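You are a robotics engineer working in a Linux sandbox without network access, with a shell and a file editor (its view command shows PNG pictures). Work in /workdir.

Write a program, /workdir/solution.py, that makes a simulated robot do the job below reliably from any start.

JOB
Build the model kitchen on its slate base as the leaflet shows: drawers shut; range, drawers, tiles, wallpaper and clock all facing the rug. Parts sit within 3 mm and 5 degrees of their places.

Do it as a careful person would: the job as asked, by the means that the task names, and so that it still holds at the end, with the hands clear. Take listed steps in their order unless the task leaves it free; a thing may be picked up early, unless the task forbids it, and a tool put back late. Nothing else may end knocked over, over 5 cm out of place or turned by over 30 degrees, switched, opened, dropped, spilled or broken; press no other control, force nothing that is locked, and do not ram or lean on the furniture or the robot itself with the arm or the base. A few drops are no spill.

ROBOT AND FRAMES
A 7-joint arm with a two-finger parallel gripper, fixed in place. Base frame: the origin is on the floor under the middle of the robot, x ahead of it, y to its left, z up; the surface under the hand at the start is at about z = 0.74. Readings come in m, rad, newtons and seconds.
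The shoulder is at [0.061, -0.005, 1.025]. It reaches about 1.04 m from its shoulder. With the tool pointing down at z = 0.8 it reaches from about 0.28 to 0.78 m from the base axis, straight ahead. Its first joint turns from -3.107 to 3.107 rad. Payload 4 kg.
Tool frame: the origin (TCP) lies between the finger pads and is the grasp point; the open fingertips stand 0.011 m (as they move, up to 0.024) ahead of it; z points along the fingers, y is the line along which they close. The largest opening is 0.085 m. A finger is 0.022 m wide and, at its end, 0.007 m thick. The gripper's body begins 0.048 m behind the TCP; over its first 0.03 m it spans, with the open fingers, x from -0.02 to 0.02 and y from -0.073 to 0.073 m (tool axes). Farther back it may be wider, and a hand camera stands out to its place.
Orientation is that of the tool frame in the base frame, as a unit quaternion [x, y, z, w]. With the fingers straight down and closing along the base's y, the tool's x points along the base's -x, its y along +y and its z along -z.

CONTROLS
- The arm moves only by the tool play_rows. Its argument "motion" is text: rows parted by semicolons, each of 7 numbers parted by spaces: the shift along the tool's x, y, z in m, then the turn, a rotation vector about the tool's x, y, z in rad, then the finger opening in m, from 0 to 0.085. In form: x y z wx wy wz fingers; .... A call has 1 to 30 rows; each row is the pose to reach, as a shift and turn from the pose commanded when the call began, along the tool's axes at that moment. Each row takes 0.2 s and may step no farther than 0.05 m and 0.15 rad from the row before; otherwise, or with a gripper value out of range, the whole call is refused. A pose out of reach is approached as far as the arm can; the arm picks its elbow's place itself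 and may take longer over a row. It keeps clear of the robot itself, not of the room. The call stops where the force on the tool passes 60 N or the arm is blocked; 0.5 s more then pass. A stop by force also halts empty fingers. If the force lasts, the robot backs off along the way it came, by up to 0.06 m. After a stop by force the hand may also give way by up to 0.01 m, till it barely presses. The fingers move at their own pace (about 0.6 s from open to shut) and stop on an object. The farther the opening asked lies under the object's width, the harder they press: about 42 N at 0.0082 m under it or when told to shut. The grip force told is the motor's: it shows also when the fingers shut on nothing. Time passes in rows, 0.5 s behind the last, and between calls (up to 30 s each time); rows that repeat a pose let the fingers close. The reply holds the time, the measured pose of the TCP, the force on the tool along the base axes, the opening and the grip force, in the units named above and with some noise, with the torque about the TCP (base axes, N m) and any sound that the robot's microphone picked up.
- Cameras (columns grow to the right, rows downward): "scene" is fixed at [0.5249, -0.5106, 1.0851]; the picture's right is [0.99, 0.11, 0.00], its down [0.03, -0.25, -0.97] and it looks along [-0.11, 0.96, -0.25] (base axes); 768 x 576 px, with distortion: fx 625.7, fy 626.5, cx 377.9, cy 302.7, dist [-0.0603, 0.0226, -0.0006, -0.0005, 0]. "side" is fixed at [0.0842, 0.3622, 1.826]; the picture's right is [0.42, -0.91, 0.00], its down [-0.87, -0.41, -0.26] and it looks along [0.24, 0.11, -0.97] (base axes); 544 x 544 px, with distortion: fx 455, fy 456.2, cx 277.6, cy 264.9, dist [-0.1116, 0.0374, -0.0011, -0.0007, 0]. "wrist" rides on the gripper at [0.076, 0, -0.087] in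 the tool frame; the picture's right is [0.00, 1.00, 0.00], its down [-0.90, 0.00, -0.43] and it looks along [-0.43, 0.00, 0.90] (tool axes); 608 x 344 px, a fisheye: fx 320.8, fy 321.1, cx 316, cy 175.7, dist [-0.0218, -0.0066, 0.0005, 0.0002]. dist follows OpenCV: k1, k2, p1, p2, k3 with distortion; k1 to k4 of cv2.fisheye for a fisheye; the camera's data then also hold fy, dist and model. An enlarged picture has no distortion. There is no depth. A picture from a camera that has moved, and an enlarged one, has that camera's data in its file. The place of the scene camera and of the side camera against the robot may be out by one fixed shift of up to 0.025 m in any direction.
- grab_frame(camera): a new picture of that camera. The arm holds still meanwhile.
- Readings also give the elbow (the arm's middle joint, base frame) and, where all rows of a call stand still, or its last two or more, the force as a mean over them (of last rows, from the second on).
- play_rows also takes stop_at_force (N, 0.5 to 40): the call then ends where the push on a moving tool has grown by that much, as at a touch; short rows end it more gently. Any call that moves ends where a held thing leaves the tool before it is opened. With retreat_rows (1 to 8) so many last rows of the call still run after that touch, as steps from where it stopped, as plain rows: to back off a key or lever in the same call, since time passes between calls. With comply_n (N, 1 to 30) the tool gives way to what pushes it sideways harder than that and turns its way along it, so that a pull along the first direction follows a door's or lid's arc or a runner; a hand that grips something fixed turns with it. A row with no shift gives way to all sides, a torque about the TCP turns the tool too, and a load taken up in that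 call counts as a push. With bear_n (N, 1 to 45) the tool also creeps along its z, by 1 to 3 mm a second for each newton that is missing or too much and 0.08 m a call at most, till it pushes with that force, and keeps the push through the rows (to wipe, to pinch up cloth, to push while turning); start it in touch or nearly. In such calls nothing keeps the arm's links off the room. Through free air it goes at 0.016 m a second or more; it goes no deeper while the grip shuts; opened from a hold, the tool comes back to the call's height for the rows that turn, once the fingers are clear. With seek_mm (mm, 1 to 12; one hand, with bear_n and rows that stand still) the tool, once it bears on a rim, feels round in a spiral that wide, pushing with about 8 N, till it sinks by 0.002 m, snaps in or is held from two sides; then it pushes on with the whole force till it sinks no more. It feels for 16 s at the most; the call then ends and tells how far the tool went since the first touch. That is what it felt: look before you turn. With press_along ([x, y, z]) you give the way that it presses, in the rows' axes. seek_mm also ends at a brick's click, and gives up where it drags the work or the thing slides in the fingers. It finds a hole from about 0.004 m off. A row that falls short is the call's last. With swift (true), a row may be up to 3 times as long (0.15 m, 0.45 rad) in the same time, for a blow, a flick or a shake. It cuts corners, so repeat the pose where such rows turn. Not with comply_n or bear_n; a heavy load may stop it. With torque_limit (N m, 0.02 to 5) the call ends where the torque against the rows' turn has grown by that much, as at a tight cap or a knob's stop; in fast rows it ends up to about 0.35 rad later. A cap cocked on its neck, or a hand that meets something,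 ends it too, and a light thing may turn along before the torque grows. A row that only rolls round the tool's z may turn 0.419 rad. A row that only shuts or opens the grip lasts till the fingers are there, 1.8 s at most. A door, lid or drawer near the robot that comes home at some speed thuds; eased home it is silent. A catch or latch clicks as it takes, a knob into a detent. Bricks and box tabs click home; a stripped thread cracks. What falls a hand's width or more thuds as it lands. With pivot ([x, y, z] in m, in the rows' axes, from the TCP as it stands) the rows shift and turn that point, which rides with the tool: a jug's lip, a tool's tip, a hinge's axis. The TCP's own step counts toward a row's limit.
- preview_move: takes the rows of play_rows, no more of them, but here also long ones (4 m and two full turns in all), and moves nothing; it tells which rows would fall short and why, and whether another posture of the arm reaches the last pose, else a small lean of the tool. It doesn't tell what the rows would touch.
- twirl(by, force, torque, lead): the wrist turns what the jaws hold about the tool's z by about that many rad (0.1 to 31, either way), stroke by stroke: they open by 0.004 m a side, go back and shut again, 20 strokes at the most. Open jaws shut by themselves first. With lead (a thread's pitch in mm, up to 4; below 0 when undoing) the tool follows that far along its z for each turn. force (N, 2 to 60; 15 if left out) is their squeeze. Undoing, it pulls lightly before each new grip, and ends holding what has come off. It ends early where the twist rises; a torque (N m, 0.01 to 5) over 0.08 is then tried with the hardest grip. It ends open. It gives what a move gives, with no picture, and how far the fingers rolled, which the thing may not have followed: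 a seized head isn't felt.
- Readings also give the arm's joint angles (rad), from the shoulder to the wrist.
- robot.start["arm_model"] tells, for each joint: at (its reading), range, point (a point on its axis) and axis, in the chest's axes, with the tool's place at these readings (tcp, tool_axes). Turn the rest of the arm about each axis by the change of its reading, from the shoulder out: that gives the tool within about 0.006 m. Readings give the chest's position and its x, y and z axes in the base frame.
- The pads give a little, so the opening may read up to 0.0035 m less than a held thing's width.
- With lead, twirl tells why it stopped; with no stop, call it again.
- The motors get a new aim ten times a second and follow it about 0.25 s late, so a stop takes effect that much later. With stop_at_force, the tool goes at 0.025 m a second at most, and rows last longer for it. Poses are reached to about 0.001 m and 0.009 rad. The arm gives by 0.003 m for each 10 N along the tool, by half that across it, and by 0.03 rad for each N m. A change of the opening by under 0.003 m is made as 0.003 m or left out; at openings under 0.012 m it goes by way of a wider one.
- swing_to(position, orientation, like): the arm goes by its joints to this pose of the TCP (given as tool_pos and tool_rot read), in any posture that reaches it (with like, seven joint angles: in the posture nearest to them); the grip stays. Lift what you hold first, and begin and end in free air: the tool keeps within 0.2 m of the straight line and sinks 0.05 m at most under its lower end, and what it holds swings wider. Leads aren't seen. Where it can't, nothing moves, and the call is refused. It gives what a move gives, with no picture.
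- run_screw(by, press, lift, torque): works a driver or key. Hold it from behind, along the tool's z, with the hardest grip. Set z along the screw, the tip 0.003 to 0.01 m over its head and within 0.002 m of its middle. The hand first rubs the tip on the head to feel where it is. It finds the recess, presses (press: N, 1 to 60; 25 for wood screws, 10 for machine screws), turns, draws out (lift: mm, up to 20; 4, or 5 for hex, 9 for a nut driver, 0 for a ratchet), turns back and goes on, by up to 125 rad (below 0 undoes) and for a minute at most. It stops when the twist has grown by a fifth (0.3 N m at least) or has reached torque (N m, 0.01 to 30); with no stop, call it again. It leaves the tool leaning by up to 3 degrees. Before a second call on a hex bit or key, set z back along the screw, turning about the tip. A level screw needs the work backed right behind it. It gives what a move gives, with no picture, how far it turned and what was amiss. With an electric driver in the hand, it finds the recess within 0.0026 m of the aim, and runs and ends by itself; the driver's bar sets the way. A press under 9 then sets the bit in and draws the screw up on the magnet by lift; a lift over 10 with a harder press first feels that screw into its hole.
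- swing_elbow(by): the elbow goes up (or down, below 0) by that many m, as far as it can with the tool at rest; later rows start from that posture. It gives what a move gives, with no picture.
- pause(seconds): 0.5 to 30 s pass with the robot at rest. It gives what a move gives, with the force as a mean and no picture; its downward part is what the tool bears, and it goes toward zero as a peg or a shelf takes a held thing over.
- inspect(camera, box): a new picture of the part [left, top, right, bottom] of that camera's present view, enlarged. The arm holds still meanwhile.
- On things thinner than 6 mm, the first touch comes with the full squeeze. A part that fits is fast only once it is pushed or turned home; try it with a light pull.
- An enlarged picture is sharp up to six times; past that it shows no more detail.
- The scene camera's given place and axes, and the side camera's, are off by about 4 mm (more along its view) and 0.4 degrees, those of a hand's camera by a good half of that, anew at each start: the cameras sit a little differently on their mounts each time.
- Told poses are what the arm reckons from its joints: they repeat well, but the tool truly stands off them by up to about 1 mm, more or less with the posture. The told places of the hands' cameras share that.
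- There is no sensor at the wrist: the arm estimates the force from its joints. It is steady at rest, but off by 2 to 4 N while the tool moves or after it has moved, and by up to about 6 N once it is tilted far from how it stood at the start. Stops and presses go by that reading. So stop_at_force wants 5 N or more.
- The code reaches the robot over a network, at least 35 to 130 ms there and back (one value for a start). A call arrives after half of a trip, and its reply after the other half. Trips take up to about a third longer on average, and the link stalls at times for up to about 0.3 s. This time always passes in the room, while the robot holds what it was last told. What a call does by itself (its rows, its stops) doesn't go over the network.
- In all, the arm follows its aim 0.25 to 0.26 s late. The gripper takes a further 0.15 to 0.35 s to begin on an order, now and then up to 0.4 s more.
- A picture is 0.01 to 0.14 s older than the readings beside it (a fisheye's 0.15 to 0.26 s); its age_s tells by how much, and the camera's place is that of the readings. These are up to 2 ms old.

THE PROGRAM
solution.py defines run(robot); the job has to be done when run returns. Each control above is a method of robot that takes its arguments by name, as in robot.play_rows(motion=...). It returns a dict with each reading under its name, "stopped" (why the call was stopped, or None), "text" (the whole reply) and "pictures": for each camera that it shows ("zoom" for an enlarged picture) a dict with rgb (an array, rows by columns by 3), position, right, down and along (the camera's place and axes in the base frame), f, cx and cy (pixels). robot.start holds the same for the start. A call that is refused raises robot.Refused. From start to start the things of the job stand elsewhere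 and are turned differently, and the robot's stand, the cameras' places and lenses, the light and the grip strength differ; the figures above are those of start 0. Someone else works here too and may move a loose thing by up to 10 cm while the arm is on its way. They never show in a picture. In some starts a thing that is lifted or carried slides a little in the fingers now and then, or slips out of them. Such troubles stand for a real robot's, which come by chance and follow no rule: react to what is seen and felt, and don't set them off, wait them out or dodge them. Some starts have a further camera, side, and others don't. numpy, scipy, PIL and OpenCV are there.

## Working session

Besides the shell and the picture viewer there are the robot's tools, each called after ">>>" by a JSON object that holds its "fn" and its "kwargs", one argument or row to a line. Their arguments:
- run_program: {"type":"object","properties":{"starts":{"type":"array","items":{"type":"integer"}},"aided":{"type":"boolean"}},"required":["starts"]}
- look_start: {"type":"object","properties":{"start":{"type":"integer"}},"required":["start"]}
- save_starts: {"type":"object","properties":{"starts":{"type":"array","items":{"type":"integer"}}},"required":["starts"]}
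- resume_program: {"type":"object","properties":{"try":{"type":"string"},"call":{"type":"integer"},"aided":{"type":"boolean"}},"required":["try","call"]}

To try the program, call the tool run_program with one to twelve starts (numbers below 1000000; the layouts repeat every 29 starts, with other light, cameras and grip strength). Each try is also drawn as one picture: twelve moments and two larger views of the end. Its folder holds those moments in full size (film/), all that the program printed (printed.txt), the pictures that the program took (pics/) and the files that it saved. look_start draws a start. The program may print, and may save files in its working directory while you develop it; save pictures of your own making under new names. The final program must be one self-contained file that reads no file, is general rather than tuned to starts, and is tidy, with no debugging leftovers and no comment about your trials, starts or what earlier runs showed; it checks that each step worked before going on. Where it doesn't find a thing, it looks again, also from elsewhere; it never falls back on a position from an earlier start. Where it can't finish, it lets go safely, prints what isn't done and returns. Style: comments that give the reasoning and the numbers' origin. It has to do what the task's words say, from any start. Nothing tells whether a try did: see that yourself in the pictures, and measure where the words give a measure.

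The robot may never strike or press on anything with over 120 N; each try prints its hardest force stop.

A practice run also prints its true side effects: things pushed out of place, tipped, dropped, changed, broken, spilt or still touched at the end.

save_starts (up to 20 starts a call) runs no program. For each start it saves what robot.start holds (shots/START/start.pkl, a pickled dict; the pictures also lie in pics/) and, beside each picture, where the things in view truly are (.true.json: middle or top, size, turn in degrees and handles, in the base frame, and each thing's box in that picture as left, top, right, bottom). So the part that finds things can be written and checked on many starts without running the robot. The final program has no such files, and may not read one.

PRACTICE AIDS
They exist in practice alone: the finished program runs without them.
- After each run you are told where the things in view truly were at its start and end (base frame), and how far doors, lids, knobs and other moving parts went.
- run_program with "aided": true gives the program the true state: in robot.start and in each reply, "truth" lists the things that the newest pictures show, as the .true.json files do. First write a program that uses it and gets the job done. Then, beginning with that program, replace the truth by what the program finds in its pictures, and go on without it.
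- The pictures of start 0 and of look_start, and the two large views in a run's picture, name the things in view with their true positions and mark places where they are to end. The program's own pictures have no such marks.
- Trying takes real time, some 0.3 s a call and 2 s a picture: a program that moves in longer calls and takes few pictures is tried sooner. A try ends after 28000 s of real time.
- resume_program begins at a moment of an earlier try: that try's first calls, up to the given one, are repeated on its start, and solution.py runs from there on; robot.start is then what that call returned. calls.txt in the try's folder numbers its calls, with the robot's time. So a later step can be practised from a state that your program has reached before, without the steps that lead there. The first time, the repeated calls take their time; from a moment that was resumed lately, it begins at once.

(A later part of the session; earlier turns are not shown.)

```bash
cd /workdir; cat src/e_world.py src/f_find.py
```

```text
# ---------------------------------------------------------------- what stands where, and ways through it

class Trouble(Exception):
    """A step did not go as planned."""


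class Thing:
    def __init__(self, kind, T):
        self.kind, self.shape, self.T = kind, kind.shape, T
        self.place = None  # its number in PLACES once it is built in

    @property
    def centre(self):
        return apply(self.T, self.shape.middle)

    @property
    def body(self):
        return self.shape, self.T


SIGHT = CAMERA[:3, :3] @ unit(np.array([0, -0.16, 1]))  # the middle of what the fingers leave free
GAZES = np.array([(0, 0, 0, side, -lean, roll) for lean in np.arange(-0.45, 1.1, 0.1) for side in np.arange(-3, 4) * 0.2
                  for roll in np.arange(-6, 7) * 0.47])
GAZE_AXES = np.array([from_polar(gaze)[:3, :3] for gaze in GAZES])
CRUISE_MARGIN, LOW_MARGIN = 12 * MM, 7 * MM
SWEEP = np.array([0.5, 1, 1, 0.2, 0.2, 0.13])  # how far a unit of each polar number moves the hand's corners


def lowest(bodies):
    return min(apply(T, shape.corners)[:, 2].min() for shape, T in bodies)


def unwound(T):
    """Polar numbers whose roll counts on as the wrist's last joint does."""
    c, q = polar(T), joints(T)
    return c if q is None else np.r_[c[:5], q[6] + wrap(c[5] - q[6])]


class World:
    def __init__(self):
        self.things = []
        self.fences = {}  # planes (inward normal, a point) beyond which the room is unknown
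        self.table = None  # lines (outward normal, offset) within which there is table for sure
        self.random = np.random.default_rng(0)

    def add(self, kind, T):
        self.things.append(Thing(kind, T))
        return self.things[-1]

    def all(self, kind):
        return [thing for thing in self.things if thing.kind is kind]

    def supposing(self, things, D=None):
        """A copy of the world in which these things have been moved by D, or are gone."""
        world = copy.copy(self)
        world.things = [thing for thing in self.things if thing not in things]
        world.things += [Thing(thing.kind, D @ thing.T) for thing in things if D is not None]
        return world

    def bodies(self, *but):
        return [thing.body for thing in self.things if thing not in but]

    def clearance(self, bodies, limit, but=()):
        """The least gap between these bodies and the other things, or `limit` if all are wider."""
        others = self.bodies(*but)
        centres = np.array([apply(T, shape.middle) for shape, T in others]).reshape(-1, 3)
        radii = np.array([shape.radius for shape, _ in others])
        for shape, T in bodies:
            corners = apply(T, shape.corners)
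            limit = min(limit, *(((corners - point) @ normal).min() for normal, point in self.fences.values()), np.inf)
            away = np.linalg.norm(centres - centres.clip(corners.min(0), corners.max(0)), axis=1) - radii
            for k in np.flatnonzero(away < max(limit, 0)):
                limit = gap(shape, T, *others[k], limit)
        return limit

    def route(self, start, goal, load, floor, but=()):
        """Legs of tool poses that take the load (shapes with their poses in the tool frame) to the goal.

        Legs are straight in polar numbers, so they curve round the robot. Trees of legs grow from
        both ends, first upwards, until a free leg joins them.
        """
        def at(T):
            return [(shape, T @ G) for shape, G in load]

        ends = np.array([unwound(start), unwound(goal)])
        tight = np.array([self.clearance(at(T), CRUISE_MARGIN, but) for T in (start, goal)]) - MM
        low = np.array([lowest(at(T)) for T in (start, goal)]) - 2 * MM

        def leg(a, b):
            count = int(np.linalg.norm((b - a) * SWEEP) / 0.012) + 1
            return a + (b - a) * (np.arange(1, count + 1) / count)[:, None]

        def free(a, b):
            for c in self.random.permutation(leg(a, b)):
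                # Where an end is tight or low, the way may be so too, but only close to that end.
                T, gone = from_polar(c), np.linalg.norm((c - ends) * SWEEP, axis=1)
                margin = min(CRUISE_MARGIN, *(tight + 0.1 * gone))
                if joints(T) is None and gone[0] > 0.03 or lowest(at(T)) < min(floor, *(low + 0.3 * gone)):
                    return False
                if self.clearance(at(T), margin, but) < margin:
                    return False
            return True

        trees = [[ends[0]]], [[ends[1]]]
        way = list(ends) if free(*ends) else None
        for k in range(1500 * (way is None)):
            mine, theirs = trees[k % 2], trees[1 - k % 2]
            some = [mine[j] for j in self.random.integers(len(mine), size=5)]
            if k < 12:
                path, step = mine[0], np.array([0, 0, 0.04 * (1 + k // 2), 0, 0, 0])
            elif k % 6 < 4:  # short steps climb out of a narrow place
                path, step = max(some, key=lambda path: min(path[-1][2], 1.05)), [0, 0, 0.02, 0, 0, 0] + self.random.normal(0, 0.012, 6) / SWEEP
            else:
                path, easy = some[0], np.r_[some[0][-1][0], 0.5, 1.05, 0, 0, some[0][-1][5]]
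                step = self.random.random(6) * (easy - path[-1]) + self.random.normal(0, 0.08 * self.random.random(), 6) / SWEEP
            path = path + [path[-1] + step]
            if free(*path[-2:]):
                mine.append(path)
                near = sorted(theirs, key=lambda other: np.linalg.norm((other[-1] - path[-1]) * SWEEP))[:6]
                other = next((other for other in near if free(path[-1], other[-1])), None)
                if other is not None:
                    way = (path + other[::-1])[::1 - 2 * (k % 2)]
                    break
        if way is None:
            raise Trouble("no free way")
        legs = []
        while len(way) > 1:
            k = next(k for k in range(len(way) - 1, 0, -1) if k == 1 or free(way[0], way[k]))
            legs.append([from_polar(c) for c in leg(way[0], way[k])[::-2][::-1]])
            way = way[k:]
        return legs

    def inland(self, X):
        """How far the points are from where the table may end."""
        return -(X[..., :2] @ self.table[:, :2].T + self.table[:, 2]).max(-1)

    def harm(self, X, radius):
        """A measure of the harm done if a thing of that radius falls at these points: on other things, or off the table."""
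        harm = 1 + 30 * np.clip(1 - (self.inland(X) - radius) / 0.08, 0, 2) ** 2
        for shape, T in self.bodies():
            corners = apply(T, shape.corners)
            sides = ConvexHull(corners[:, :2]).equations
            away = (X[..., :2] @ sides[:, :2].T + sides[:, 2]).max(-1) - radius
            height = min(corners[:, 2].max() - TABLE, 0.15)
            harm += (3 + 60 * height) * np.clip(1 - away / (0.01 + 0.4 * height), 0, 1)
        return harm

    def low_route(self, start, goal, load, floor, wanted):
        """Tool poses that keep the last shape of the load low, and over bare table where that can be done.

        Many ways round two corners are graded from above; the best is then raised wherever it is not free.
        """
        def at(T):
            return [(shape, T @ G) for shape, G in load]

        shape, hold = load[-1]
        a, b = (apply(T @ hold, shape.middle) for T in (start, goal))
        ends, (first, last) = np.array([unwound(start), unwound(goal)]), np.linspace(a, b, 4)[1:3]
        bends = self.random.normal(size=(400, 2, 3)) * [1, 1, 0] * np.linspace(0, 0.12, 400)[:, None, None] + [first, last]
        corners = np.concatenate([np.tile(a, (400, 1, 1)), bends, np.tile(b, (400, 1, 1))], 1)
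        lengths = np.linalg.norm(np.diff(corners[..., :2], axis=1), axis=2) + 1e-6
        harm = self.harm(np.linspace(corners[:, :-1], corners[:, 1:], 15), min(shape.radius, 0.04)).mean(0)
        tight = np.array([self.clearance(at(T), wanted) for T in (start, goal)]) - MM
        yaw = np.sum((ends[1] - ends[0])[[0, 5]])
        for k, level in itertools.product(np.argsort(np.sum(harm * lengths, 1))[:12], (True, False)):
            gone = np.r_[0, np.cumsum(lengths[k])]
            shares = np.linspace(0, 1, int(np.hypot(gone[-1], np.linalg.norm((ends[1] - ends[0])[3:] * SWEEP[3:])) / 0.012) + 3)
            way = []
            for s in shares:
                X = np.array([np.interp(s * gone[-1], gone, corners[k, :, j]) for j in range(3)])
                # Turning about the upright keeps the load level; where the arm cannot do that, its own lean counts.
                T = spin(EZ * s * yaw) @ between(start, spin(EZ * -yaw) @ goal, s) if level else from_polar(ends[0] + s * (ends[1] - ends[0]))
                T = moved(T, X - apply(T @ hold, shape.middle))
                T = moved(T, EZ * (floor - lowest(at(T))))
                margin = min(wanted, *(tight + 0.1 * gone[-1] * np.array([s, 1 - s])))
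                while T[2, 3] < 1.3 and self.clearance(at(T), margin) < margin:
                    T = moved(T, EZ * 5 * MM)
                way.append(T)
            # Each step is made at the height of its higher end, and rising begins ahead of time.
            z = np.array([T[2, 3] for T in way])
            z[[0, -1]] = start[2, 3], goal[2, 3]
            z = (z - 0.025 * np.maximum(np.abs(np.subtract.outer(*[np.arange(len(z))] * 2)) - 1, 0)).max(1)
            way = [moved(T, EZ * (height - T[2, 3])) for T, height in zip(way, z)]
            if all(joints(T) is not None for T in way[1:]):
                return way + [goal]
        return None

    def viewpoint(self, points, far, towards, start, floor, but=()):
        """A free tool pose that shows the points from about `far` away, in about the direction `towards`."""
        X = points.mean(0)
        axes = turn(EZ * polar(pose(X))[0]) @ GAZE_AXES
        cost = np.arccos(np.clip(axes @ SIGHT @ -unit(towards), -1, 1))
        cost += 0.08 * np.abs(GAZES[:, 5] - polar(start)[5]) + 0.15 * np.hypot(GAZES[:, 3], GAZES[:, 4])
        stretches = 1.12 ** np.arange(8)
        cost = cost[:, None] + np.log(stretches)
        best, least = None, np.inf
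        for k, j in zip(*np.unravel_index(np.argsort(cost, axis=None), cost.shape)):
            if cost[k, j] > min(least, 2.5):
                break
            eye = X - axes[k] @ SIGHT * far * stretches[j]
            T = pose(eye - axes[k] @ CAMERA[:3, 3], axes[k])
            bodies = [(hand(WIDE_OPEN), T)]
            if T[2, 3] < floor or joints(T) is None or lowest(bodies) < floor:
                continue
            if self.clearance(bodies, 2 * CRUISE_MARGIN) > 1.5 * CRUISE_MARGIN:
                hidden = np.zeros(len(points), bool)
                for shape, U in self.bodies(*but):
                    hidden |= shape.hides(apply(inv(U), points), apply(inv(U), eye))
                if cost[k, j] + 2 * hidden.mean() < least:
                    best, least = T, cost[k, j] + 2 * hidden.mean()
        if best is None:
            raise Trouble("no place to look from")
        return best


# ---------------------------------------------------------------- telling things in pictures

def best_views(shape, T, views, others, count):
    X = apply(T, shape.p[::1 + len(shape.p) // 40])
    worth = np.array([view.shows(X, others).mean() ** 2 * view.f / np.linalg.norm(view.eye - X.mean(0)) for view in views])
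    return [views[k] for k in np.argsort(-worth)[:count] if worth[k] > 0.1 * worth.max()]


def level_slack(T, shift, yaw):
    """Slack (see refine) of a thing that stays on a level surface, on whichever side it rests."""
    up = np.abs(T[2, :3])
    return np.r_[shift * np.sqrt(np.maximum(1 - up ** 2, 0)), yaw * up]


def footprint(X):
    return cv2.convexHull((X[:, :2] / MM).astype(np.float32))


def misplaced(shape, T, others, leeway=0.0):
    """Whether it would hang in the air, or run into another thing by more than that share of its outline."""
    corners = apply(T, shape.corners)
    outline, bottom = footprint(corners), corners[:, 2].min()
    carried = on_table = bottom < TABLE + 0.012
    for other, U in others:
        theirs = apply(U, other.corners)
        low = theirs[theirs[:, 2] < bottom + 0.04]
        area = cv2.intersectConvexConvex(outline, footprint(low))[0] if len(low) else 0
        rise = theirs[:, 2].max() - bottom  # pegs stand up to 7 mm out of a top
        if area > 60 + leeway * cv2.contourArea(outline) and (on_table or rise > 8 * MM):
            return True
        carried |= area > 0 and abs(rise) < 8 * MM
    return not carried


def off_hue(kind, tones, table_tones):
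    """How far tones are from the nearest of this kind's hues, which count from the table's. Full sun washes hues out."""
    seen, glare, offs = (tones - table_tones)[..., 1:], np.clip((tones[..., 0] - 4.9) / 0.4, 0, 1), []
    for hue in kind.colours[:, 1:]:
        depth = np.clip(seen @ hue / (hue @ hue + 1e-6), 0.75 - 0.55 * glare, 1.3)
        offs.append(np.linalg.norm(seen - depth[..., None] * hue, axis=-1))
    return np.maximum(np.min(offs, 0) - 0.07 - 0.1 * glare, 0)


def off_colour(kind, T, views, table_tones, others):
    """How much the colour within the outline speaks against this kind; brightness counts against the table round it."""
    shape, random, offs = kind.shape, np.random.default_rng(0), []
    inside = apply(T, shape.middle + 0.75 * np.sqrt(random.random((60, 1))) * (random.choice(shape.p, 60) - shape.middle))
    outside = lathe([(shape.radius + 0.012, TABLE)], *apply(T, shape.middle)[:2])
    for view in views:
        spots = inside[view.shows(inside, others)], outside[view.shows(outside, [*others, (shape, T)])]
        if len(spots[0]):
            tones, table = (view.sample(view.tones, view.project(X))[:, 0] if len(X) else table_tones[None] for X in spots)
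            darker = np.abs(np.median(tones[:, 0]) - np.median(table[:, 0]) - kind.colours[:, 0]).min()
            offs.append(0.6 * np.median(off_hue(kind, tones, table_tones)) + 0.08 * np.clip(darker - 0.35, 0, 1))
    return np.median(offs) if offs else 0.1


def sightings(kind, chart, table_tones, others, count, rest=None, facing=None):
    """Likely poses of that kind of thing on the chart, each with a grade from 0 to about 0.9."""
    shape, leeway, rest = kind.shape, 0.0 if rest is None else 0.4, kind.upright if rest is None else rest
    spins = kind.turns != ROUND or abs(rest[2, 2]) < 0.9
    width, depth, _ = np.ptp(apply(rest, shape.corners), axis=0)
    # From above a thing is easily taken the wrong way round, a nearly square one also sideways.
    ways = np.arange(0, 2 * np.pi, np.pi / 2 if abs(width - depth) < 0.15 * width else np.pi) if spins and kind.turns != 2 else [0]
    blur = min(width, depth, 0.04) / 4 / chart.cell
    handicap = 0.6 * off_hue(kind, cv2.GaussianBlur(np.where(chart.seen[..., None], chart.tones, table_tones), (0, 0), blur), table_tones)
    found = []
    for score, place in chart.candidates(shape, rest, 2 * np.pi / max(kind.turns, 1) * spins, handicap):
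        poses = [place @ spin(EZ * way) @ rest for way in ways]
        poses = [T for T in poses if chart.covers(apply(T, shape.corners), 0.03) and not misplaced(shape, T, others, leeway)]
        poses = [T for T in poses if facing is None or unit(facing - T[:3, 3]) @ T[:3, 1] < -0.2]
        views = best_views(shape, poses[0], chart.views, others, 3 if shape.radius < 0.1 else 6) if poses else []
        if not views:
            continue
        if shape.radius > 0.15:  # its long edges say little about where it stands along them
            shifts = [np.outer(spaced(0.09, 0.003), T[:3, 0]) for T in poses]
            poses = [moved(T, s[search(shape, [T], s, views, 0.003, others).argmax()]) for T, s in zip(poses, shifts)]
        T, share, _ = max((refine(shape, T, views, (4, 3, 2, 1.5, 1.2), level_slack(T, 5 * MM, 0.15 * spins), others) for T in poses),
                          key=lambda fit: fit.evidence)
        found.append(((score + share) / 2 - off_colour(kind, T, views, table_tones, others), T))
        if len(found) == count:
            break
    return sorted(found, key=lambda sighting: -sighting[0])


def attitudes(kind, seeds):
    """Poses round these ones, tilted in steps of 6 mm at the rim, and for a small thing all its other attitudes too."""
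    shape, X = kind.shape, apply(seeds[0], kind.shape.middle)
    steps = np.arange(-3, 4) * min(6 * MM / shape.radius, 10 * DEG)
    poses = [about(apply(T, shape.middle), seeds[0][:3, :3] @ w) @ T for T in seeds for w in across(seeds[0], steps)]
    if shape.radius < 0.06:
        z = np.linspace(-0.99, 0.99, 80)
        ups = np.c_[np.sqrt(1 - z * z)[:, None] * np.c_[np.cos(2.4 * np.arange(80)), np.sin(2.4 * np.arange(80))], z]  # a golden spiral
        if kind.turns == ROUND:
            ups = [turn(EX * a * DEG) @ EZ for a in range(5, 180, 10)]
        tilts = [turn(unit(np.cross(up, EZ)) * np.arccos(up[2])) for up in ups]
        poses += [pose(X, turn(EZ * yaw * DEG) @ R) @ pose(-shape.middle) for R in tilts for yaw in range(0, 360, 15)]
    return poses


def across(T, steps):
    """A grid of turns about the two of a pose's axes that are nearest to level."""
    a, b = np.eye(3)[np.argsort(np.abs(T[2, :3]))[:2]]
    return [s * a + t * b for s in steps for t in steps]


def lies(shape, T, others):
    """Whether it touches the table or another thing there, and runs into neither. Pegs may reach into it."""
    height = apply(T, shape.corners)[:, 2].min() - TABLE
    touched = [(other, U) for other, U in others if gap(shape, T, other, U, 3 * MM) < 3 * MM]
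    deepest = min([height] + [other.distance(apply(inv(U) @ T, shape.p)).min() for other, U in touched])
    return deepest > -2.5 * MM and (height < 3 * MM or bool(touched))


def settle(kind, seeds, views, table_tones, others):
    """The grade and the pose of a thing that lies somewhere near the seeds: any way up, or leaning on something."""
    shape, poses = kind.shape, attitudes(kind, seeds)
    step = max(0.1 * min(shape.radius, 0.04), 2.5 * MM)
    shifts = np.array(list(itertools.product(*[np.arange(-2, 3) * step] * 2, np.arange(-2, 4) * step)))
    scores = search(shape, poses, shifts, views, step)
    starts = [moved(poses[k], shifts[scores[k].argmax()]) for k in np.argsort(-scores.max(1))[:30]]
    fits = [refine(shape, T, views, (4, 3, 2, 1.2, 0.8, 0.6), (4 * MM,) * 3 + (0.15, 0.15, 0.15 * (kind.turns != ROUND)), others) for T in seeds + starts]
    fits = [fit for fit in fits if lies(shape, fit.T, others)]
    graded = [(fit.evidence - fit.length * off, fit.share - off, fit.T) for fit in fits for off in [off_colour(kind, fit.T, views, table_tones, others)]]
    _, grade, T = max(graded, key=lambda entry: entry[0], default=(0, 0, seeds[0]))
    return grade, levelled(kind, T)


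def levelled(kind, T):
    """The pose without what is mere noise in its tilt; a round thing is spun so that its x is level."""
    middle = apply(T, kind.shape.middle)
    if kind.turns == ROUND and abs(T[2, 2]) < 0.999:
        T = T @ spin(EZ * np.arctan2(T[2, 0], -T[2, 1]))
    up = T[:3, :3] @ max((rest[2, :3] for rest in kind.rests), key=lambda up: up @ T[2, :3])
    if up[2] > np.cos(1.2 * MM / min(kind.shape.radius, 0.04)):
        T = about(middle, unit(np.cross(up, EZ)) * np.arccos(min(up[2], 1))) @ T
        height = apply(T, kind.shape.corners)[:, 2].min() - TABLE
        T = moved(T, EZ * sum(level - height for level in (0, BASE_HEIGHT) if abs(level - height) < 2.5 * MM))
    return T
```

```bash
cd /workdir; cat src/g_scout.py src/h_grasp.py
```

```text
# ---------------------------------------------------------------- moving about and taking stock

TALLEST = 1.015  # the leaflet's top is at 1.004
OVER_PARTS = TABLE + 0.09  # no loose part is higher than 77 mm
CARRY = TABLE + 0.008  # what slips out of the fingers should not fall far
SURE, LIKELY, POSSIBLE = 0.66, 0.5, 0.33  # grades: parts get 0.55 to 0.9, bare table and shadows under 0.45
FALLEN = 0.52  # the least grade of a fit in all six ways; chance gets nearer to it
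TOPS = BASE, RACK, CARCASS, WORKTOP, RANGE, MANTEL


def around(X, half, count=3):
    """A level square of points."""
    steps = np.linspace(-half, half, count)
    return X + np.array([(x, y, 0) for x in steps for y in steps])


class Scout:
    """Moves the hand through the free room, and finds out with its camera what stands where."""

    def __init__(self, robot):
        self.robot, self.arm, self.world = robot, Arm(robot), World()
        self.floor = TALLEST  # the hand stays above this between tasks
        self.held, self.hold = None, None  # the thing in the fingers and its pose in the tool frame
        self.width = 0.0  # of the held thing between the pads
        self.base, self.table_tones = None, None

    def holding(self):
        """Empty fingers go on to the opening that was asked for."""
        return bool(self.held) and self.arm.opening > (self.arm.grip + self.width) / 2

    def load(self):
        openings = [self.arm.opening] if self.held or abs(self.arm.opening - self.arm.grip) < 3 * MM else [self.arm.opening, self.arm.grip]
        return [(hand(opening), np.eye(4)) for opening in openings] + ([(self.held.shape, self.hold)] if self.held else [])

    def load_at(self, T):
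        return [(shape, T @ G) for shape, G in self.load()]

    def move(self, poses, **options):
        if not self.arm.follow(poses, **options):
            log("STOP", self.arm.reply["joint angles"], joints(poses[-1]), polar(poses[-1]), apart(poses[-1], self.arm.tool))  # DEV
            raise Trouble(f"the arm stopped ({self.arm.stop})")

    def go(self, goal):
        """Takes the hand to that pose through free room; what it holds stays low where it can."""
        _, q2, q3, q4, q5, q6, _ = self.arm.reply["joint angles"]
        if not self.held and (min(q2, q4, q6) < 0 or abs(q3) > 1 or abs(q5) > 1.7):
            log("UNFOLD", self.arm.reply["joint angles"])  # DEV
            self.unfold(polar(self.arm.aim)[0])
        # A part may slide on the way, and turn by 8 degrees.
        way = self.held and self.world.low_route(self.arm.aim, goal, self.load(), CARRY, LOW_MARGIN + 0.13 * min(self.held.shape.radius, 0.1))
        log("  low way", way and (len(way), round(max(T[2, 3] for T in way) - goal[2, 3], 3))) if self.held else None  # DEV
        way = way or sum(self.world.route(self.arm.aim, goal, self.load(), self.floor), [])
        for stretch in np.array_split(way, 1 + len(way) // 9):
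            self.move(stretch)
            # The arm lets its elbow drift sideways, which would cost reach.
            if abs(self.arm.reply["joint angles"][2]) > 0.35:
                before = self.arm.reply["joint angles"][2]  # DEV
                self.arm.note(self.robot.swing_elbow(by=0.2))
                log("  elbow", before, self.arm.reply["joint angles"]) if abs(before) > 0.7 or abs(self.arm.reply["joint angles"][2]) > 0.3 else None  # DEV

    def look(self, points, far, towards=EZ, half=1.0, but=()):
        self.go(self.world.viewpoint(points, far, towards, self.arm.aim, self.floor, but))
        return self.arm.picture(points.mean(0), half)

    def looks(self, wishes):
        """Takes those of the looks that the arm can get to."""
        views = []
        for wish in wishes:
            for _ in range(2):
                try:
                    views.append(self.look(*wish))
                    break
                except Trouble as trouble:
                    log("look skipped:", trouble)  # DEV
                    if not self.arm.stop:
                        break
                    self.unfold(polar(self.arm.aim)[0])
        return views

    def unfold(self, bearing):
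        """Lifts the hand and brings the arm into the posture that joints() plans with."""
        self.arm.follow([moved(self.arm.aim, EZ * max(1.1 - self.arm.aim[2, 3], 0))])
        T = from_polar([bearing, 0.48, 1.1, 0, -0.3, 0])
        self.arm.note(self.robot.swing_to(position=T[:3, 3].tolist(), like=joints(T).tolist(),
                                          orientation=Rotation.from_matrix(T[:3, :3]).as_quat().tolist()))
        self.arm.aim, self.arm.stop = T, None

    def find_base(self):
        """Looks for the base where the fixed camera is aimed, then ever farther to both sides."""
        scene = self.robot.start["pictures"]["scene"]
        bearing = polar(pose(scene["position"] + scene["along"] * (TABLE - scene["position"][2]) / scene["along"][2]))[0]
        self.world.add(STAND, pose(scene["position"]))
        self.unfold(bearing)
        for offset in (0, 1.1, -1.1):
            middle = np.clip(bearing + offset, -2.4, 2.4)
            spots = [from_polar([middle + aside, 0.53, TABLE, 0, 0, 0]) for aside in (-0.45, 0, 0.45)]
            views = self.looks((around(T[:3, 3], 0.1), 0.4, EZ + 0.3 * T[:3, 0]) for T in spots)
            chart = Chart(views, flat(*SHOULDER[:2], TABLE, middle) @ flat(0.15, -0.6, 0), (0.7, 1.2), cell=2.5 * MM)
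            for _, place in chart.candidates(BASE.shape, BASE.upright, 2 * np.pi, 0)[:2]:
                # The camera's mount is not known yet, so one view is fitted on its own, in all six ways.
                poses = [place @ spin(EZ * way) @ BASE.upright for way in (0, np.pi)]
                view = best_views(BASE.shape, poses[0], views, (), 1)
                T, share, _ = max((refine(BASE.shape, T, view, (6, 5, 4, 3, 2, 1.5, 1.5), (0.01,) * 3 + (0.02, 0.02, 0.05)) for T in poses),
                                  key=lambda fit: fit.share)
                if share > 0.5:
                    return flat(*T[:2, 3], TABLE + BASE_HEIGHT, yaw_of(T)), views
        raise Trouble("the base was not found")

    def calibrate(self, B, views, gazes):
        """Adds views of the base from all sides, and works out from them where the camera truly sits on the hand."""
        for far, lean, side, roll in gazes:
            R = from_polar([polar(B)[0], 0, 0, side, -lean, roll])[:3, :3]
            T = pose(B[:3, 3] - R @ (CAMERA[:3, 3] + far * SIGHT), R)
            T = moved(T, EZ * max(self.floor + 0.015 - T[2, 3], 0))
            if joints(T) is not None and self.world.clearance([(hand(WIDE_OPEN), T)], 0.02) > CRUISE_MARGIN:
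                self.go(T)
                views.append(self.arm.picture(B[:3, 3], 0.16))
        self.arm.mount[:], B, agreed = calibrate(BASE.shape, B, views)
        log("calibrated", agreed, self.arm.mount[:3, 3] / MM, turn_of(self.arm.mount) / DEG, B[:3, 3] / MM, yaw_of(B) / DEG)  # DEV
        if agreed < 4:
            raise Trouble("the views of the base do not agree")
        return B

    def fence(self, name, inward, offset):
        self.world.fences[name] = self.base.T[:3, :3] @ inward, apply(self.base.T, -np.multiply(inward, offset))

    def take_stock(self):
        """Finds the tall things from high up, looks behind them, and then finds the loose parts."""
        B, views = self.find_base()
        self.base = self.world.add(BASE, self.calibrate(B, views, [(0.35, 0, 0, roll) for roll in (1.3, 2.6, -1.3, -2.6)]))
        B = pose((*self.base.T[:2, 3], TABLE), self.base.T[:3, :3])
        # The kit lies within half a metre of the base; the room beyond that is never looked at.
        self.fence("left", EX, 0.59)
        self.fence("right", -EX, 0.59)
        self.fence("back", -EY, 0.3)
        area = B @ flat(-0.6, -0.21, 0), (1.14, 0.62)
        row = (-0.45, -0.27, -0.09, 0.09, 0.27, 0.43)
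        spots = [(x, -0.04, 0) for x in row] + [(x, 0.2, 0) for x in row[::-1]] + [(x, 0.22, 0.1) for x in (-0.3, -0.05, 0.25)]
        views += self.looks((around(apply(B, spot), 0.08), 0.36, EZ - 8 * spot[2] * B[:3, 1]) for spot in spots)
        chart = Chart(views, *area, self.world.bodies(), 2 * MM)
        self.table_tones = np.median(chart.tones[chart.seen], 0)
        for kind in (FULL_RACK, LEAFLET):
            found = sightings(kind, chart, self.table_tones, self.world.bodies(), 6, facing=SHOULDER)
            log(kind.name, [(round(g, 2), apply(inv(B), T[:3, 3])[:2] / MM) for g, T in found])  # DEV
            if not found or found[0][0] < POSSIBLE:
                raise Trouble(f"the {kind.name} was not found")
            if kind is FULL_RACK:
                for part, T in {RACK: np.eye(4), **IN_RACK}.items():
                    self.world.add(part, found[0][1] @ T)
            else:  # its foot stands on the table, so the room's wall is no nearer than that
                self.fence("back", -EY, apply(inv(B) @ self.world.add(kind, found[0][1]).T, kind.shape.corners)[:, 1].max())
        self.floor = OVER_PARTS
        # Only views from another distance tell a shift of the camera from a tilt.
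        self.base.T = self.calibrate(self.base.T, views, [(0.19, 0, 0, roll) for roll in (0, 1.4, 2.8, -1.4, -2.8)])
        views += self.look_behind(views, apply(B, [(x, y, 0.01) for x in np.arange(-0.48, 0.43, 0.02) for y in np.arange(-0.16, 0.39, 0.02)]))
        self.arm.tag = "examine"  # DEV
        self.find(STOCK, Chart(views, *area, self.world.bodies()))
        for _ in range(2):
            if all(self.missing(kind) <= 0 for kind in STOCK if kind not in (NUT, HINGE)):
                break
            self.find(STOCK, self.chart(self.comb(*self.whole_table()), *self.whole_table()))
        # What things stand on is table, and a table is convex.
        feet = np.vstack([apply(T, shape.corners) for shape, T in self.world.bodies(*self.world.all(STAND))])
        self.world.table = ConvexHull(feet[feet[:, 2] < TABLE + 0.01, :2]).equations

    def look_behind(self, views, points):
        """Further views of those points that fewer than two views show."""
        bodies, more = self.world.bodies(), []
        points = np.array([X for X in points if not misplaced(VASE.shape, pose(X), bodies)])
        shown = sum(view.shows(points, bodies, 20) & (np.linalg.norm(points - view.eye, axis=1) < 0.55) for view in views)
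        for _ in range(6):
            missed = points[shown < 2]
            near = np.linalg.norm(missed[:, None] - missed, axis=2) < 0.09
            if not len(missed) or near.sum(1).max() < 6:
                break
            patch = missed[near[near.sum(1).argmax()]]
            aside = unit(self.world.random.normal(size=3))
            for view in self.looks([(patch, 0.28, EZ + 0.3 * aside)]):
                more.append(view)
                shown = shown + view.shows(points, bodies, 20)
            shown = shown + 0.5 * (np.linalg.norm(points - patch.mean(0), axis=1) < 0.09)  # gives up on what stays hidden
        return more

    def comb(self, corner, size):
        """Fresh views of an area from close by, each from a side of its own."""
        xs, ys = (np.linspace(0, s, 2 * int(np.ceil(s / 0.17)) + 1)[1::2] for s in size)
        spots = [apply(corner, (x, y, 0.01)) for k, y in enumerate(ys) for x in xs[::1 - 2 * (k % 2)]]
        spots = [X for X in spots if not misplaced(VASE.shape, pose(X), [thing.body for thing in self.world.all(LEAFLET)])] or spots
        spots *= 3 if len(spots) == 1 else 1
        sides = [turn(EZ * a) @ EX for a in self.world.random.uniform(0, 7) + 2.2 * np.arange(len(spots))]
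        return self.looks((around(X, 0.07), 0.26, EZ + 0.3 * side) for X, side in zip(spots, sides))

    def chart(self, views, corner, size, level=TABLE):
        taller = [(shape, T) for shape, T in self.world.bodies() if level == TABLE or apply(T, shape.corners)[:, 2].max() > level + 8 * MM]
        return Chart(views, corner @ flat(-0.03, -0.03, level - TABLE), np.add(size, 0.06), taller, 1.2 * MM)

    def whole_table(self):
        return self.base.T @ flat(-0.52, -0.19, -BASE_HEIGHT), (0.96, 0.58)

    def missing(self, kind):
        return STOCK.get(kind, 1) - len(self.world.all(kind))

    def find(self, kinds, chart):
        """Adds what is missing of these kinds to the world, after a closer look where there is doubt."""
        for kind in kinds:
            if self.missing(kind) <= 0:
                continue
            for grade, T in sightings(kind, chart, self.table_tones, self.world.bodies(), self.missing(kind) + 4):
                if self.missing(kind) <= 0 or grade < POSSIBLE or misplaced(kind.shape, T, self.world.bodies()):
                    continue
                first = grade  # DEV
                seen = kind
                if kind in (NUT, HINGE):
                    if grade < 0.45:
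                        continue
                elif grade < SURE or kind is LID:
                    grade, seen, T = self.examine(kind, T)
                log(f"{kind.name} {first:.2f} -> {seen.name} {grade:.2f}", apply(inv(self.base.T), T[:3, 3])[:2] / MM)  # DEV
                if grade > LIKELY or seen in (NUT, HINGE) and grade > 0.4:
                    self.world.add(seen, T)

    def examine(self, kind, T):
        """Looks at a doubtful find from close by; returns the grade, kind and pose that suit it best."""
        X, radius, bodies = apply(T, kind.shape.middle), kind.shape.radius, self.world.bodies()
        aside = np.cross(EZ, unit(X - SHOULDER))
        views = self.looks((around(X, radius / 2), 0.2 + radius, EZ + side * aside, radius + 0.04) for side in (-0.3, 0.3))
        chart = Chart(views, pose((*(X[:2] - radius - 0.025), TABLE)), (2 * radius + 0.05,) * 2, bodies, MM)
        rivals = [rival for rival in STOCK if self.missing(rival) > 0 and 0.6 < rival.shape.radius / radius < 1.6]
        found = [(grade, rival, U) for rival in rivals for grade, U in sightings(rival, chart, self.table_tones, bodies, 2)]
        return max(found, key=lambda find: find[0], default=(0, kind, T))

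    def hunt(self, kind, views, corner, size, ruled_out, hints):
        """Searches the views for a thing that has fallen: on any of its sides, on the table or on top of something."""
        shape, bodies, middle, found = kind.shape, self.world.bodies(), apply(corner, (*np.divide(size, 2), 0)), [(LIKELY, T) for T in hints]
        tops = [apply(thing.T, thing.shape.solids[0])[:, 2].max() for thing in self.world.things
                if thing.kind in TOPS and np.linalg.norm(thing.centre - middle) < thing.shape.radius + np.linalg.norm(size) / 2]
        for level in [TABLE, *{round(top / LAYER): top for top in tops}.values()]:
            chart = self.chart(views, corner, size, level)
            found += [find for rest in kind.rests for find in sightings(kind, chart, self.table_tones, bodies, 2, rest)]
        found, best = [(grade, apply(T, shape.middle), T) for grade, T in sorted(found, key=lambda find: -find[0])], (FALLEN, None)
        for _ in range(3):
            found = [find for find in found if all(np.linalg.norm(find[1] - X) > 0.015 for X in ruled_out)]
            if not found or found[0][0] < 0.8 * POSSIBLE or best[0] > SURE:
                break
            X, turned = found[0][1], self.world.random.uniform(0, 7)
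            first = len(SAVED)  # DEV
            close = self.looks((around(X, shape.radius / 2), 0.15 + shape.radius, EZ + 0.45 * turn(EZ * (turned + 2.1 * k)) @ EX, shape.radius + 0.03)
                               for k in range(3))
            seeds = [T for _, Y, T in found if np.linalg.norm(Y - X) < shape.radius][:5]
            grade, T = settle(kind, seeds, close, self.table_tones, bodies)
            log(f"hunt#{first} {kind.name} {found[0][0]:.2f} -> {grade:.2f}", apply(inv(self.base.T) @ T, shape.middle) / MM, "up", T[2, :3])  # DEV
            for entry in SAVED[first:]:  # DEV
                entry["fits"] = [(kind.name, T)]  # DEV
            best = max(best, (grade, T), key=lambda entry: entry[0])
            ruled_out.append(X)
        if best[1] is not None:
            self.world.add(kind, best[1])

    def find_again(self, thing, fallen):
        """Finds a part that has got away: round where it was last, farther off, then all over the table."""
        kind, X, ruled_out = thing.kind, thing.centre, []
        wanted = self.missing(kind) - 1
        halves = [0.06 + kind.shape.radius, 0.14 + kind.shape.radius][1 - fallen:]
        for area in [(pose((X[0] - half, X[1] - half, TABLE)), (2 * half, 2 * half)) for half in halves] + [self.whole_table()]:
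            views = self.comb(*area)
            if not fallen and kind in STOCK:
                self.find([kind], self.chart(views, *area))
            if self.missing(kind) > wanted:
                self.hunt(kind, views, *area, ruled_out, [thing.T] if fallen else [])
            if self.missing(kind) <= wanted:
                return
        raise Trouble(f"the {kind.name} is nowhere to be seen")

    def find_group(self, things):
        """Finds again things that have been moved as one, on the table; the first carries the others."""
        first, X = things[0], things[0].centre
        solids = [apply(inv(first.T) @ thing.T, solid) / MM for thing in things for solid in thing.shape.solids]
        kind = BASE if first.kind is BASE else Kind("group", Shape(solids, step=6), FULL_RACK.colours)
        area, others = (pose((X[0] - 0.27, X[1] - 0.27, TABLE)), (0.54, 0.54)), self.world.bodies(*things)
        self.floor = TALLEST
        try:
            views = self.looks((around(X + shift, 0.08), 0.36, EZ, 1.0, things) for shift in around(np.zeros(3), 0.1, 2))
        finally:
            self.floor = OVER_PARTS
        found = sightings(kind, Chart(views, *area, others, 2 * MM), self.table_tones, others, 4, facing=SHOULDER)
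        log("group", first.kind.name, [(round(g, 2), (T[:3, 3] - first.T[:3, 3]) / MM) for g, T in found])  # DEV
        if not found or found[0][0] < POSSIBLE:
            raise Trouble(f"the {first.kind.name} is nowhere to be seen")
        D = found[0][1] @ inv(first.T)
        for thing in things:
            thing.T = D @ thing.T


# ---------------------------------------------------------------- choosing a grasp

TIP_CLEARANCE = 1.8 * MM  # over what a part stands on; the tool truly stands up to 1 mm off its told pose
SKEWS = np.arange(-32, 33, 4) * DEG  # for things that the hand reaches only when it leans across the pads
PAD_WIDTH, PAD_LENGTH, PAD_THICKNESS = 22 * MM, 37.5 * MM, 7 * MM


class Grasp(NamedTuple):
    cost: float
    G: np.ndarray  # the tool's pose in the part's frame
    axis: np.ndarray  # the part's axis that the pads close along
    width: float
    openings: tuple  # to come with, the roomiest first
    skew: float  # of the pads against the faces; the part turns by that once it is free to


def grasps(kind, ups, skews=(0,), pinches=None):
    """Ways to take a part that keep the fingertips off what it stands on; `ups` are the part's axes that point up."""
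    found = []
    for number, (axis, block) in enumerate(pinches or PINCHES[kind]):
        lo, hi = block.min(0) * MM, block.max(0) * MM
        middle, width = (lo + hi) / 2, (hi - lo) @ axis
        faces, flanks = (np.array(list(itertools.product(*(np.linspace(a, b, 2 if k else n) for a, b, k in zip(low, hi, axis))))) - middle
                         for low, n in ((lo, 5), (lo * [1, 1, 0], 25)))  # the flanks go on down to the part's foot
        for pitch, skew in itertools.product(np.arange(-180, 180, 5) * DEG, skews):
            z = turn(axis * pitch) @ -(EY if axis[2] else EZ)
            R = np.c_[np.cross(axis, z), axis, z] @ turn(EX * skew)
            lean = max(np.arccos(np.clip(-R[:, 2] @ up, -1, 1)) for up in ups)
            if lean > 61 * DEG:
                continue
            x, _, z = (faces @ R).T
            _, y, along = (flanks @ R).T
            y = y[along < z.max() + 4 * MM]
            # A skewed hand dips one fingertip the deeper the wider it opens, so it opens only just enough.
            openings = tuple(min(w, WIDE_OPEN) for w in (np.ptp(y) + np.array([0.012, 0.006]) if skew else width + np.array([0.02, 0.009])))
            aside = np.arange(-12, 13) * MM
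            depth = np.full(len(aside), z.max() + 3 * MM)
            for up in ups:
                ux, uy, uz = up @ R
                room = middle @ up - (kind.shape.corners @ up).min() - TIP_CLEARANCE - PAD_WIDTH / 2 * abs(ux)
                depth = np.minimum(depth, (room + aside * ux - (openings[-1] / 2 + PAD_THICKNESS) * abs(uy)) / -uz)
            inside = np.minimum(PAD_WIDTH / 2 - np.abs(x - aside[:, None]), depth[:, None] - z)
            inside = np.clip(np.minimum(inside, PAD_LENGTH + z - depth[:, None]) / (3 * MM), 0, 1)
            cover = np.minimum(*(inside[:, faces @ axis * side > 0].mean(1) for side in (1, -1)))
            k = np.argmax(cover - 2 * np.abs(aside))
            if cover[k] > 0.15:
                G = pose(middle + R @ [aside[k], (y.min() + y.max()) / 2, depth[k] - fingertip(width)], R)
                cost = 0.6 * lean + 0.5 * (1 - cover[k]) + 0.12 * min(number, 3) + 2 * abs(skew)
                found += [Grasp(cost, G @ spin(EZ * flip), axis, width, openings, -skew if flip else skew) for flip in (0, np.pi)]
    return sorted(found, key=lambda grasp: grasp.cost)


def alike(kind, T):
    """The poses in which the thing looks just as it does in this one."""
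    return [T @ spin(EZ * a) for a in np.linspace(0, 2 * np.pi, (kind.turns or 24) if abs(T[2, 2]) > 0.9 else 1, endpoint=False)]


def strain(T):
    """How near the arm is to its limits there; infinite beyond them."""
    q = joints(T)
    if q is None:
        return np.inf
    return 0.05 * abs(q[6]) + 0.5 * max(abs(q[6]) - 2.6, 0) + 0.5 * max(0.7 - q[3], 0) + max(0.5 - q[5], 0) + max(0.2 - q[1], 0)


class Plan(NamedTuple):
    cost: float
    grasp: Grasp
    source: np.ndarray  # the part's pose, turned to suit the grasp if it looks the same that way
    target: np.ndarray
    opening: float  # at the source
    release: float  # opening at the target


def easiest(world, thing, poses, grasp, openings, way):
    """Among these poses of the thing, the one where the grasp is easiest to make; `way` lists shifts that the hand comes by."""
    best = np.inf, None, None
    strains = [max(strain(moved(T @ grasp.G, shift)) for shift in (way[0], way[-1])) for T in poses]
    for k in np.argsort(strains):
        for number, opening in enumerate(openings):
            if strains[k] + 0.1 * number >= best[0]:
                break
            hands = [(hand(opening), moved(poses[k] @ grasp.G, shift)) for shift in way]
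            if lowest(hands) < TABLE + MM or min(gap(*body, thing.shape, poses[k], MM) for body in hands) < MM:
                continue
            hands.append((hand(grasp.width), hands[0][1]))
            room = world.clearance(hands, 10 * MM, [thing])
            cost = strains[k] + 0.1 * number + 0.6 * (1 - room / (10 * MM))
            if room > 1.2 * MM and cost < best[0]:
                best = cost, poses[k], opening
    return best


STRAIGHT_UP = np.outer([0, 0.012, 0.025, 0.04, 0.06, 0.085], EZ)


def feasible(world, thing, T, options):
    """The best few of the grasps that can be made on the thing at that pose."""
    good = (grasp for grasp in options if easiest(world, thing, alike(thing.kind, T), grasp, grasp.openings, STRAIGHT_UP)[1] is not None)
    return list(itertools.islice(good, 12))


def plan_move(world, thing, source, target, options, way=STRAIGHT_UP):
    """The best of the grasps that suits both ends, or None."""
    best = None
    for grasp in options:
        if best and grasp.cost >= best.cost:
            break
        first = easiest(world, thing, alike(thing.kind, source), grasp, grasp.openings, STRAIGHT_UP)
        if first[1] is None or best and grasp.cost + first[0] >= best.cost:
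            continue
        second = easiest(world, thing, alike(thing.kind, target), aligned(grasp), grasp.width + np.array([0.012, 0.006]), way)
        if second[1] is not None and not (best and grasp.cost + first[0] + second[0] >= best.cost):
            best = Plan(grasp.cost + first[0] + second[0], grasp, first[1], second[1], first[2], second[2])
    return best


def aligned(grasp):
    """The grasp as it is once the part has turned flat against the pads."""
    tip = pose(EZ * (fingertip(grasp.width) - 8 * MM))
    return grasp._replace(G=grasp.G @ tip @ spin(EX * -grasp.skew) @ inv(tip), skew=0.0)
```

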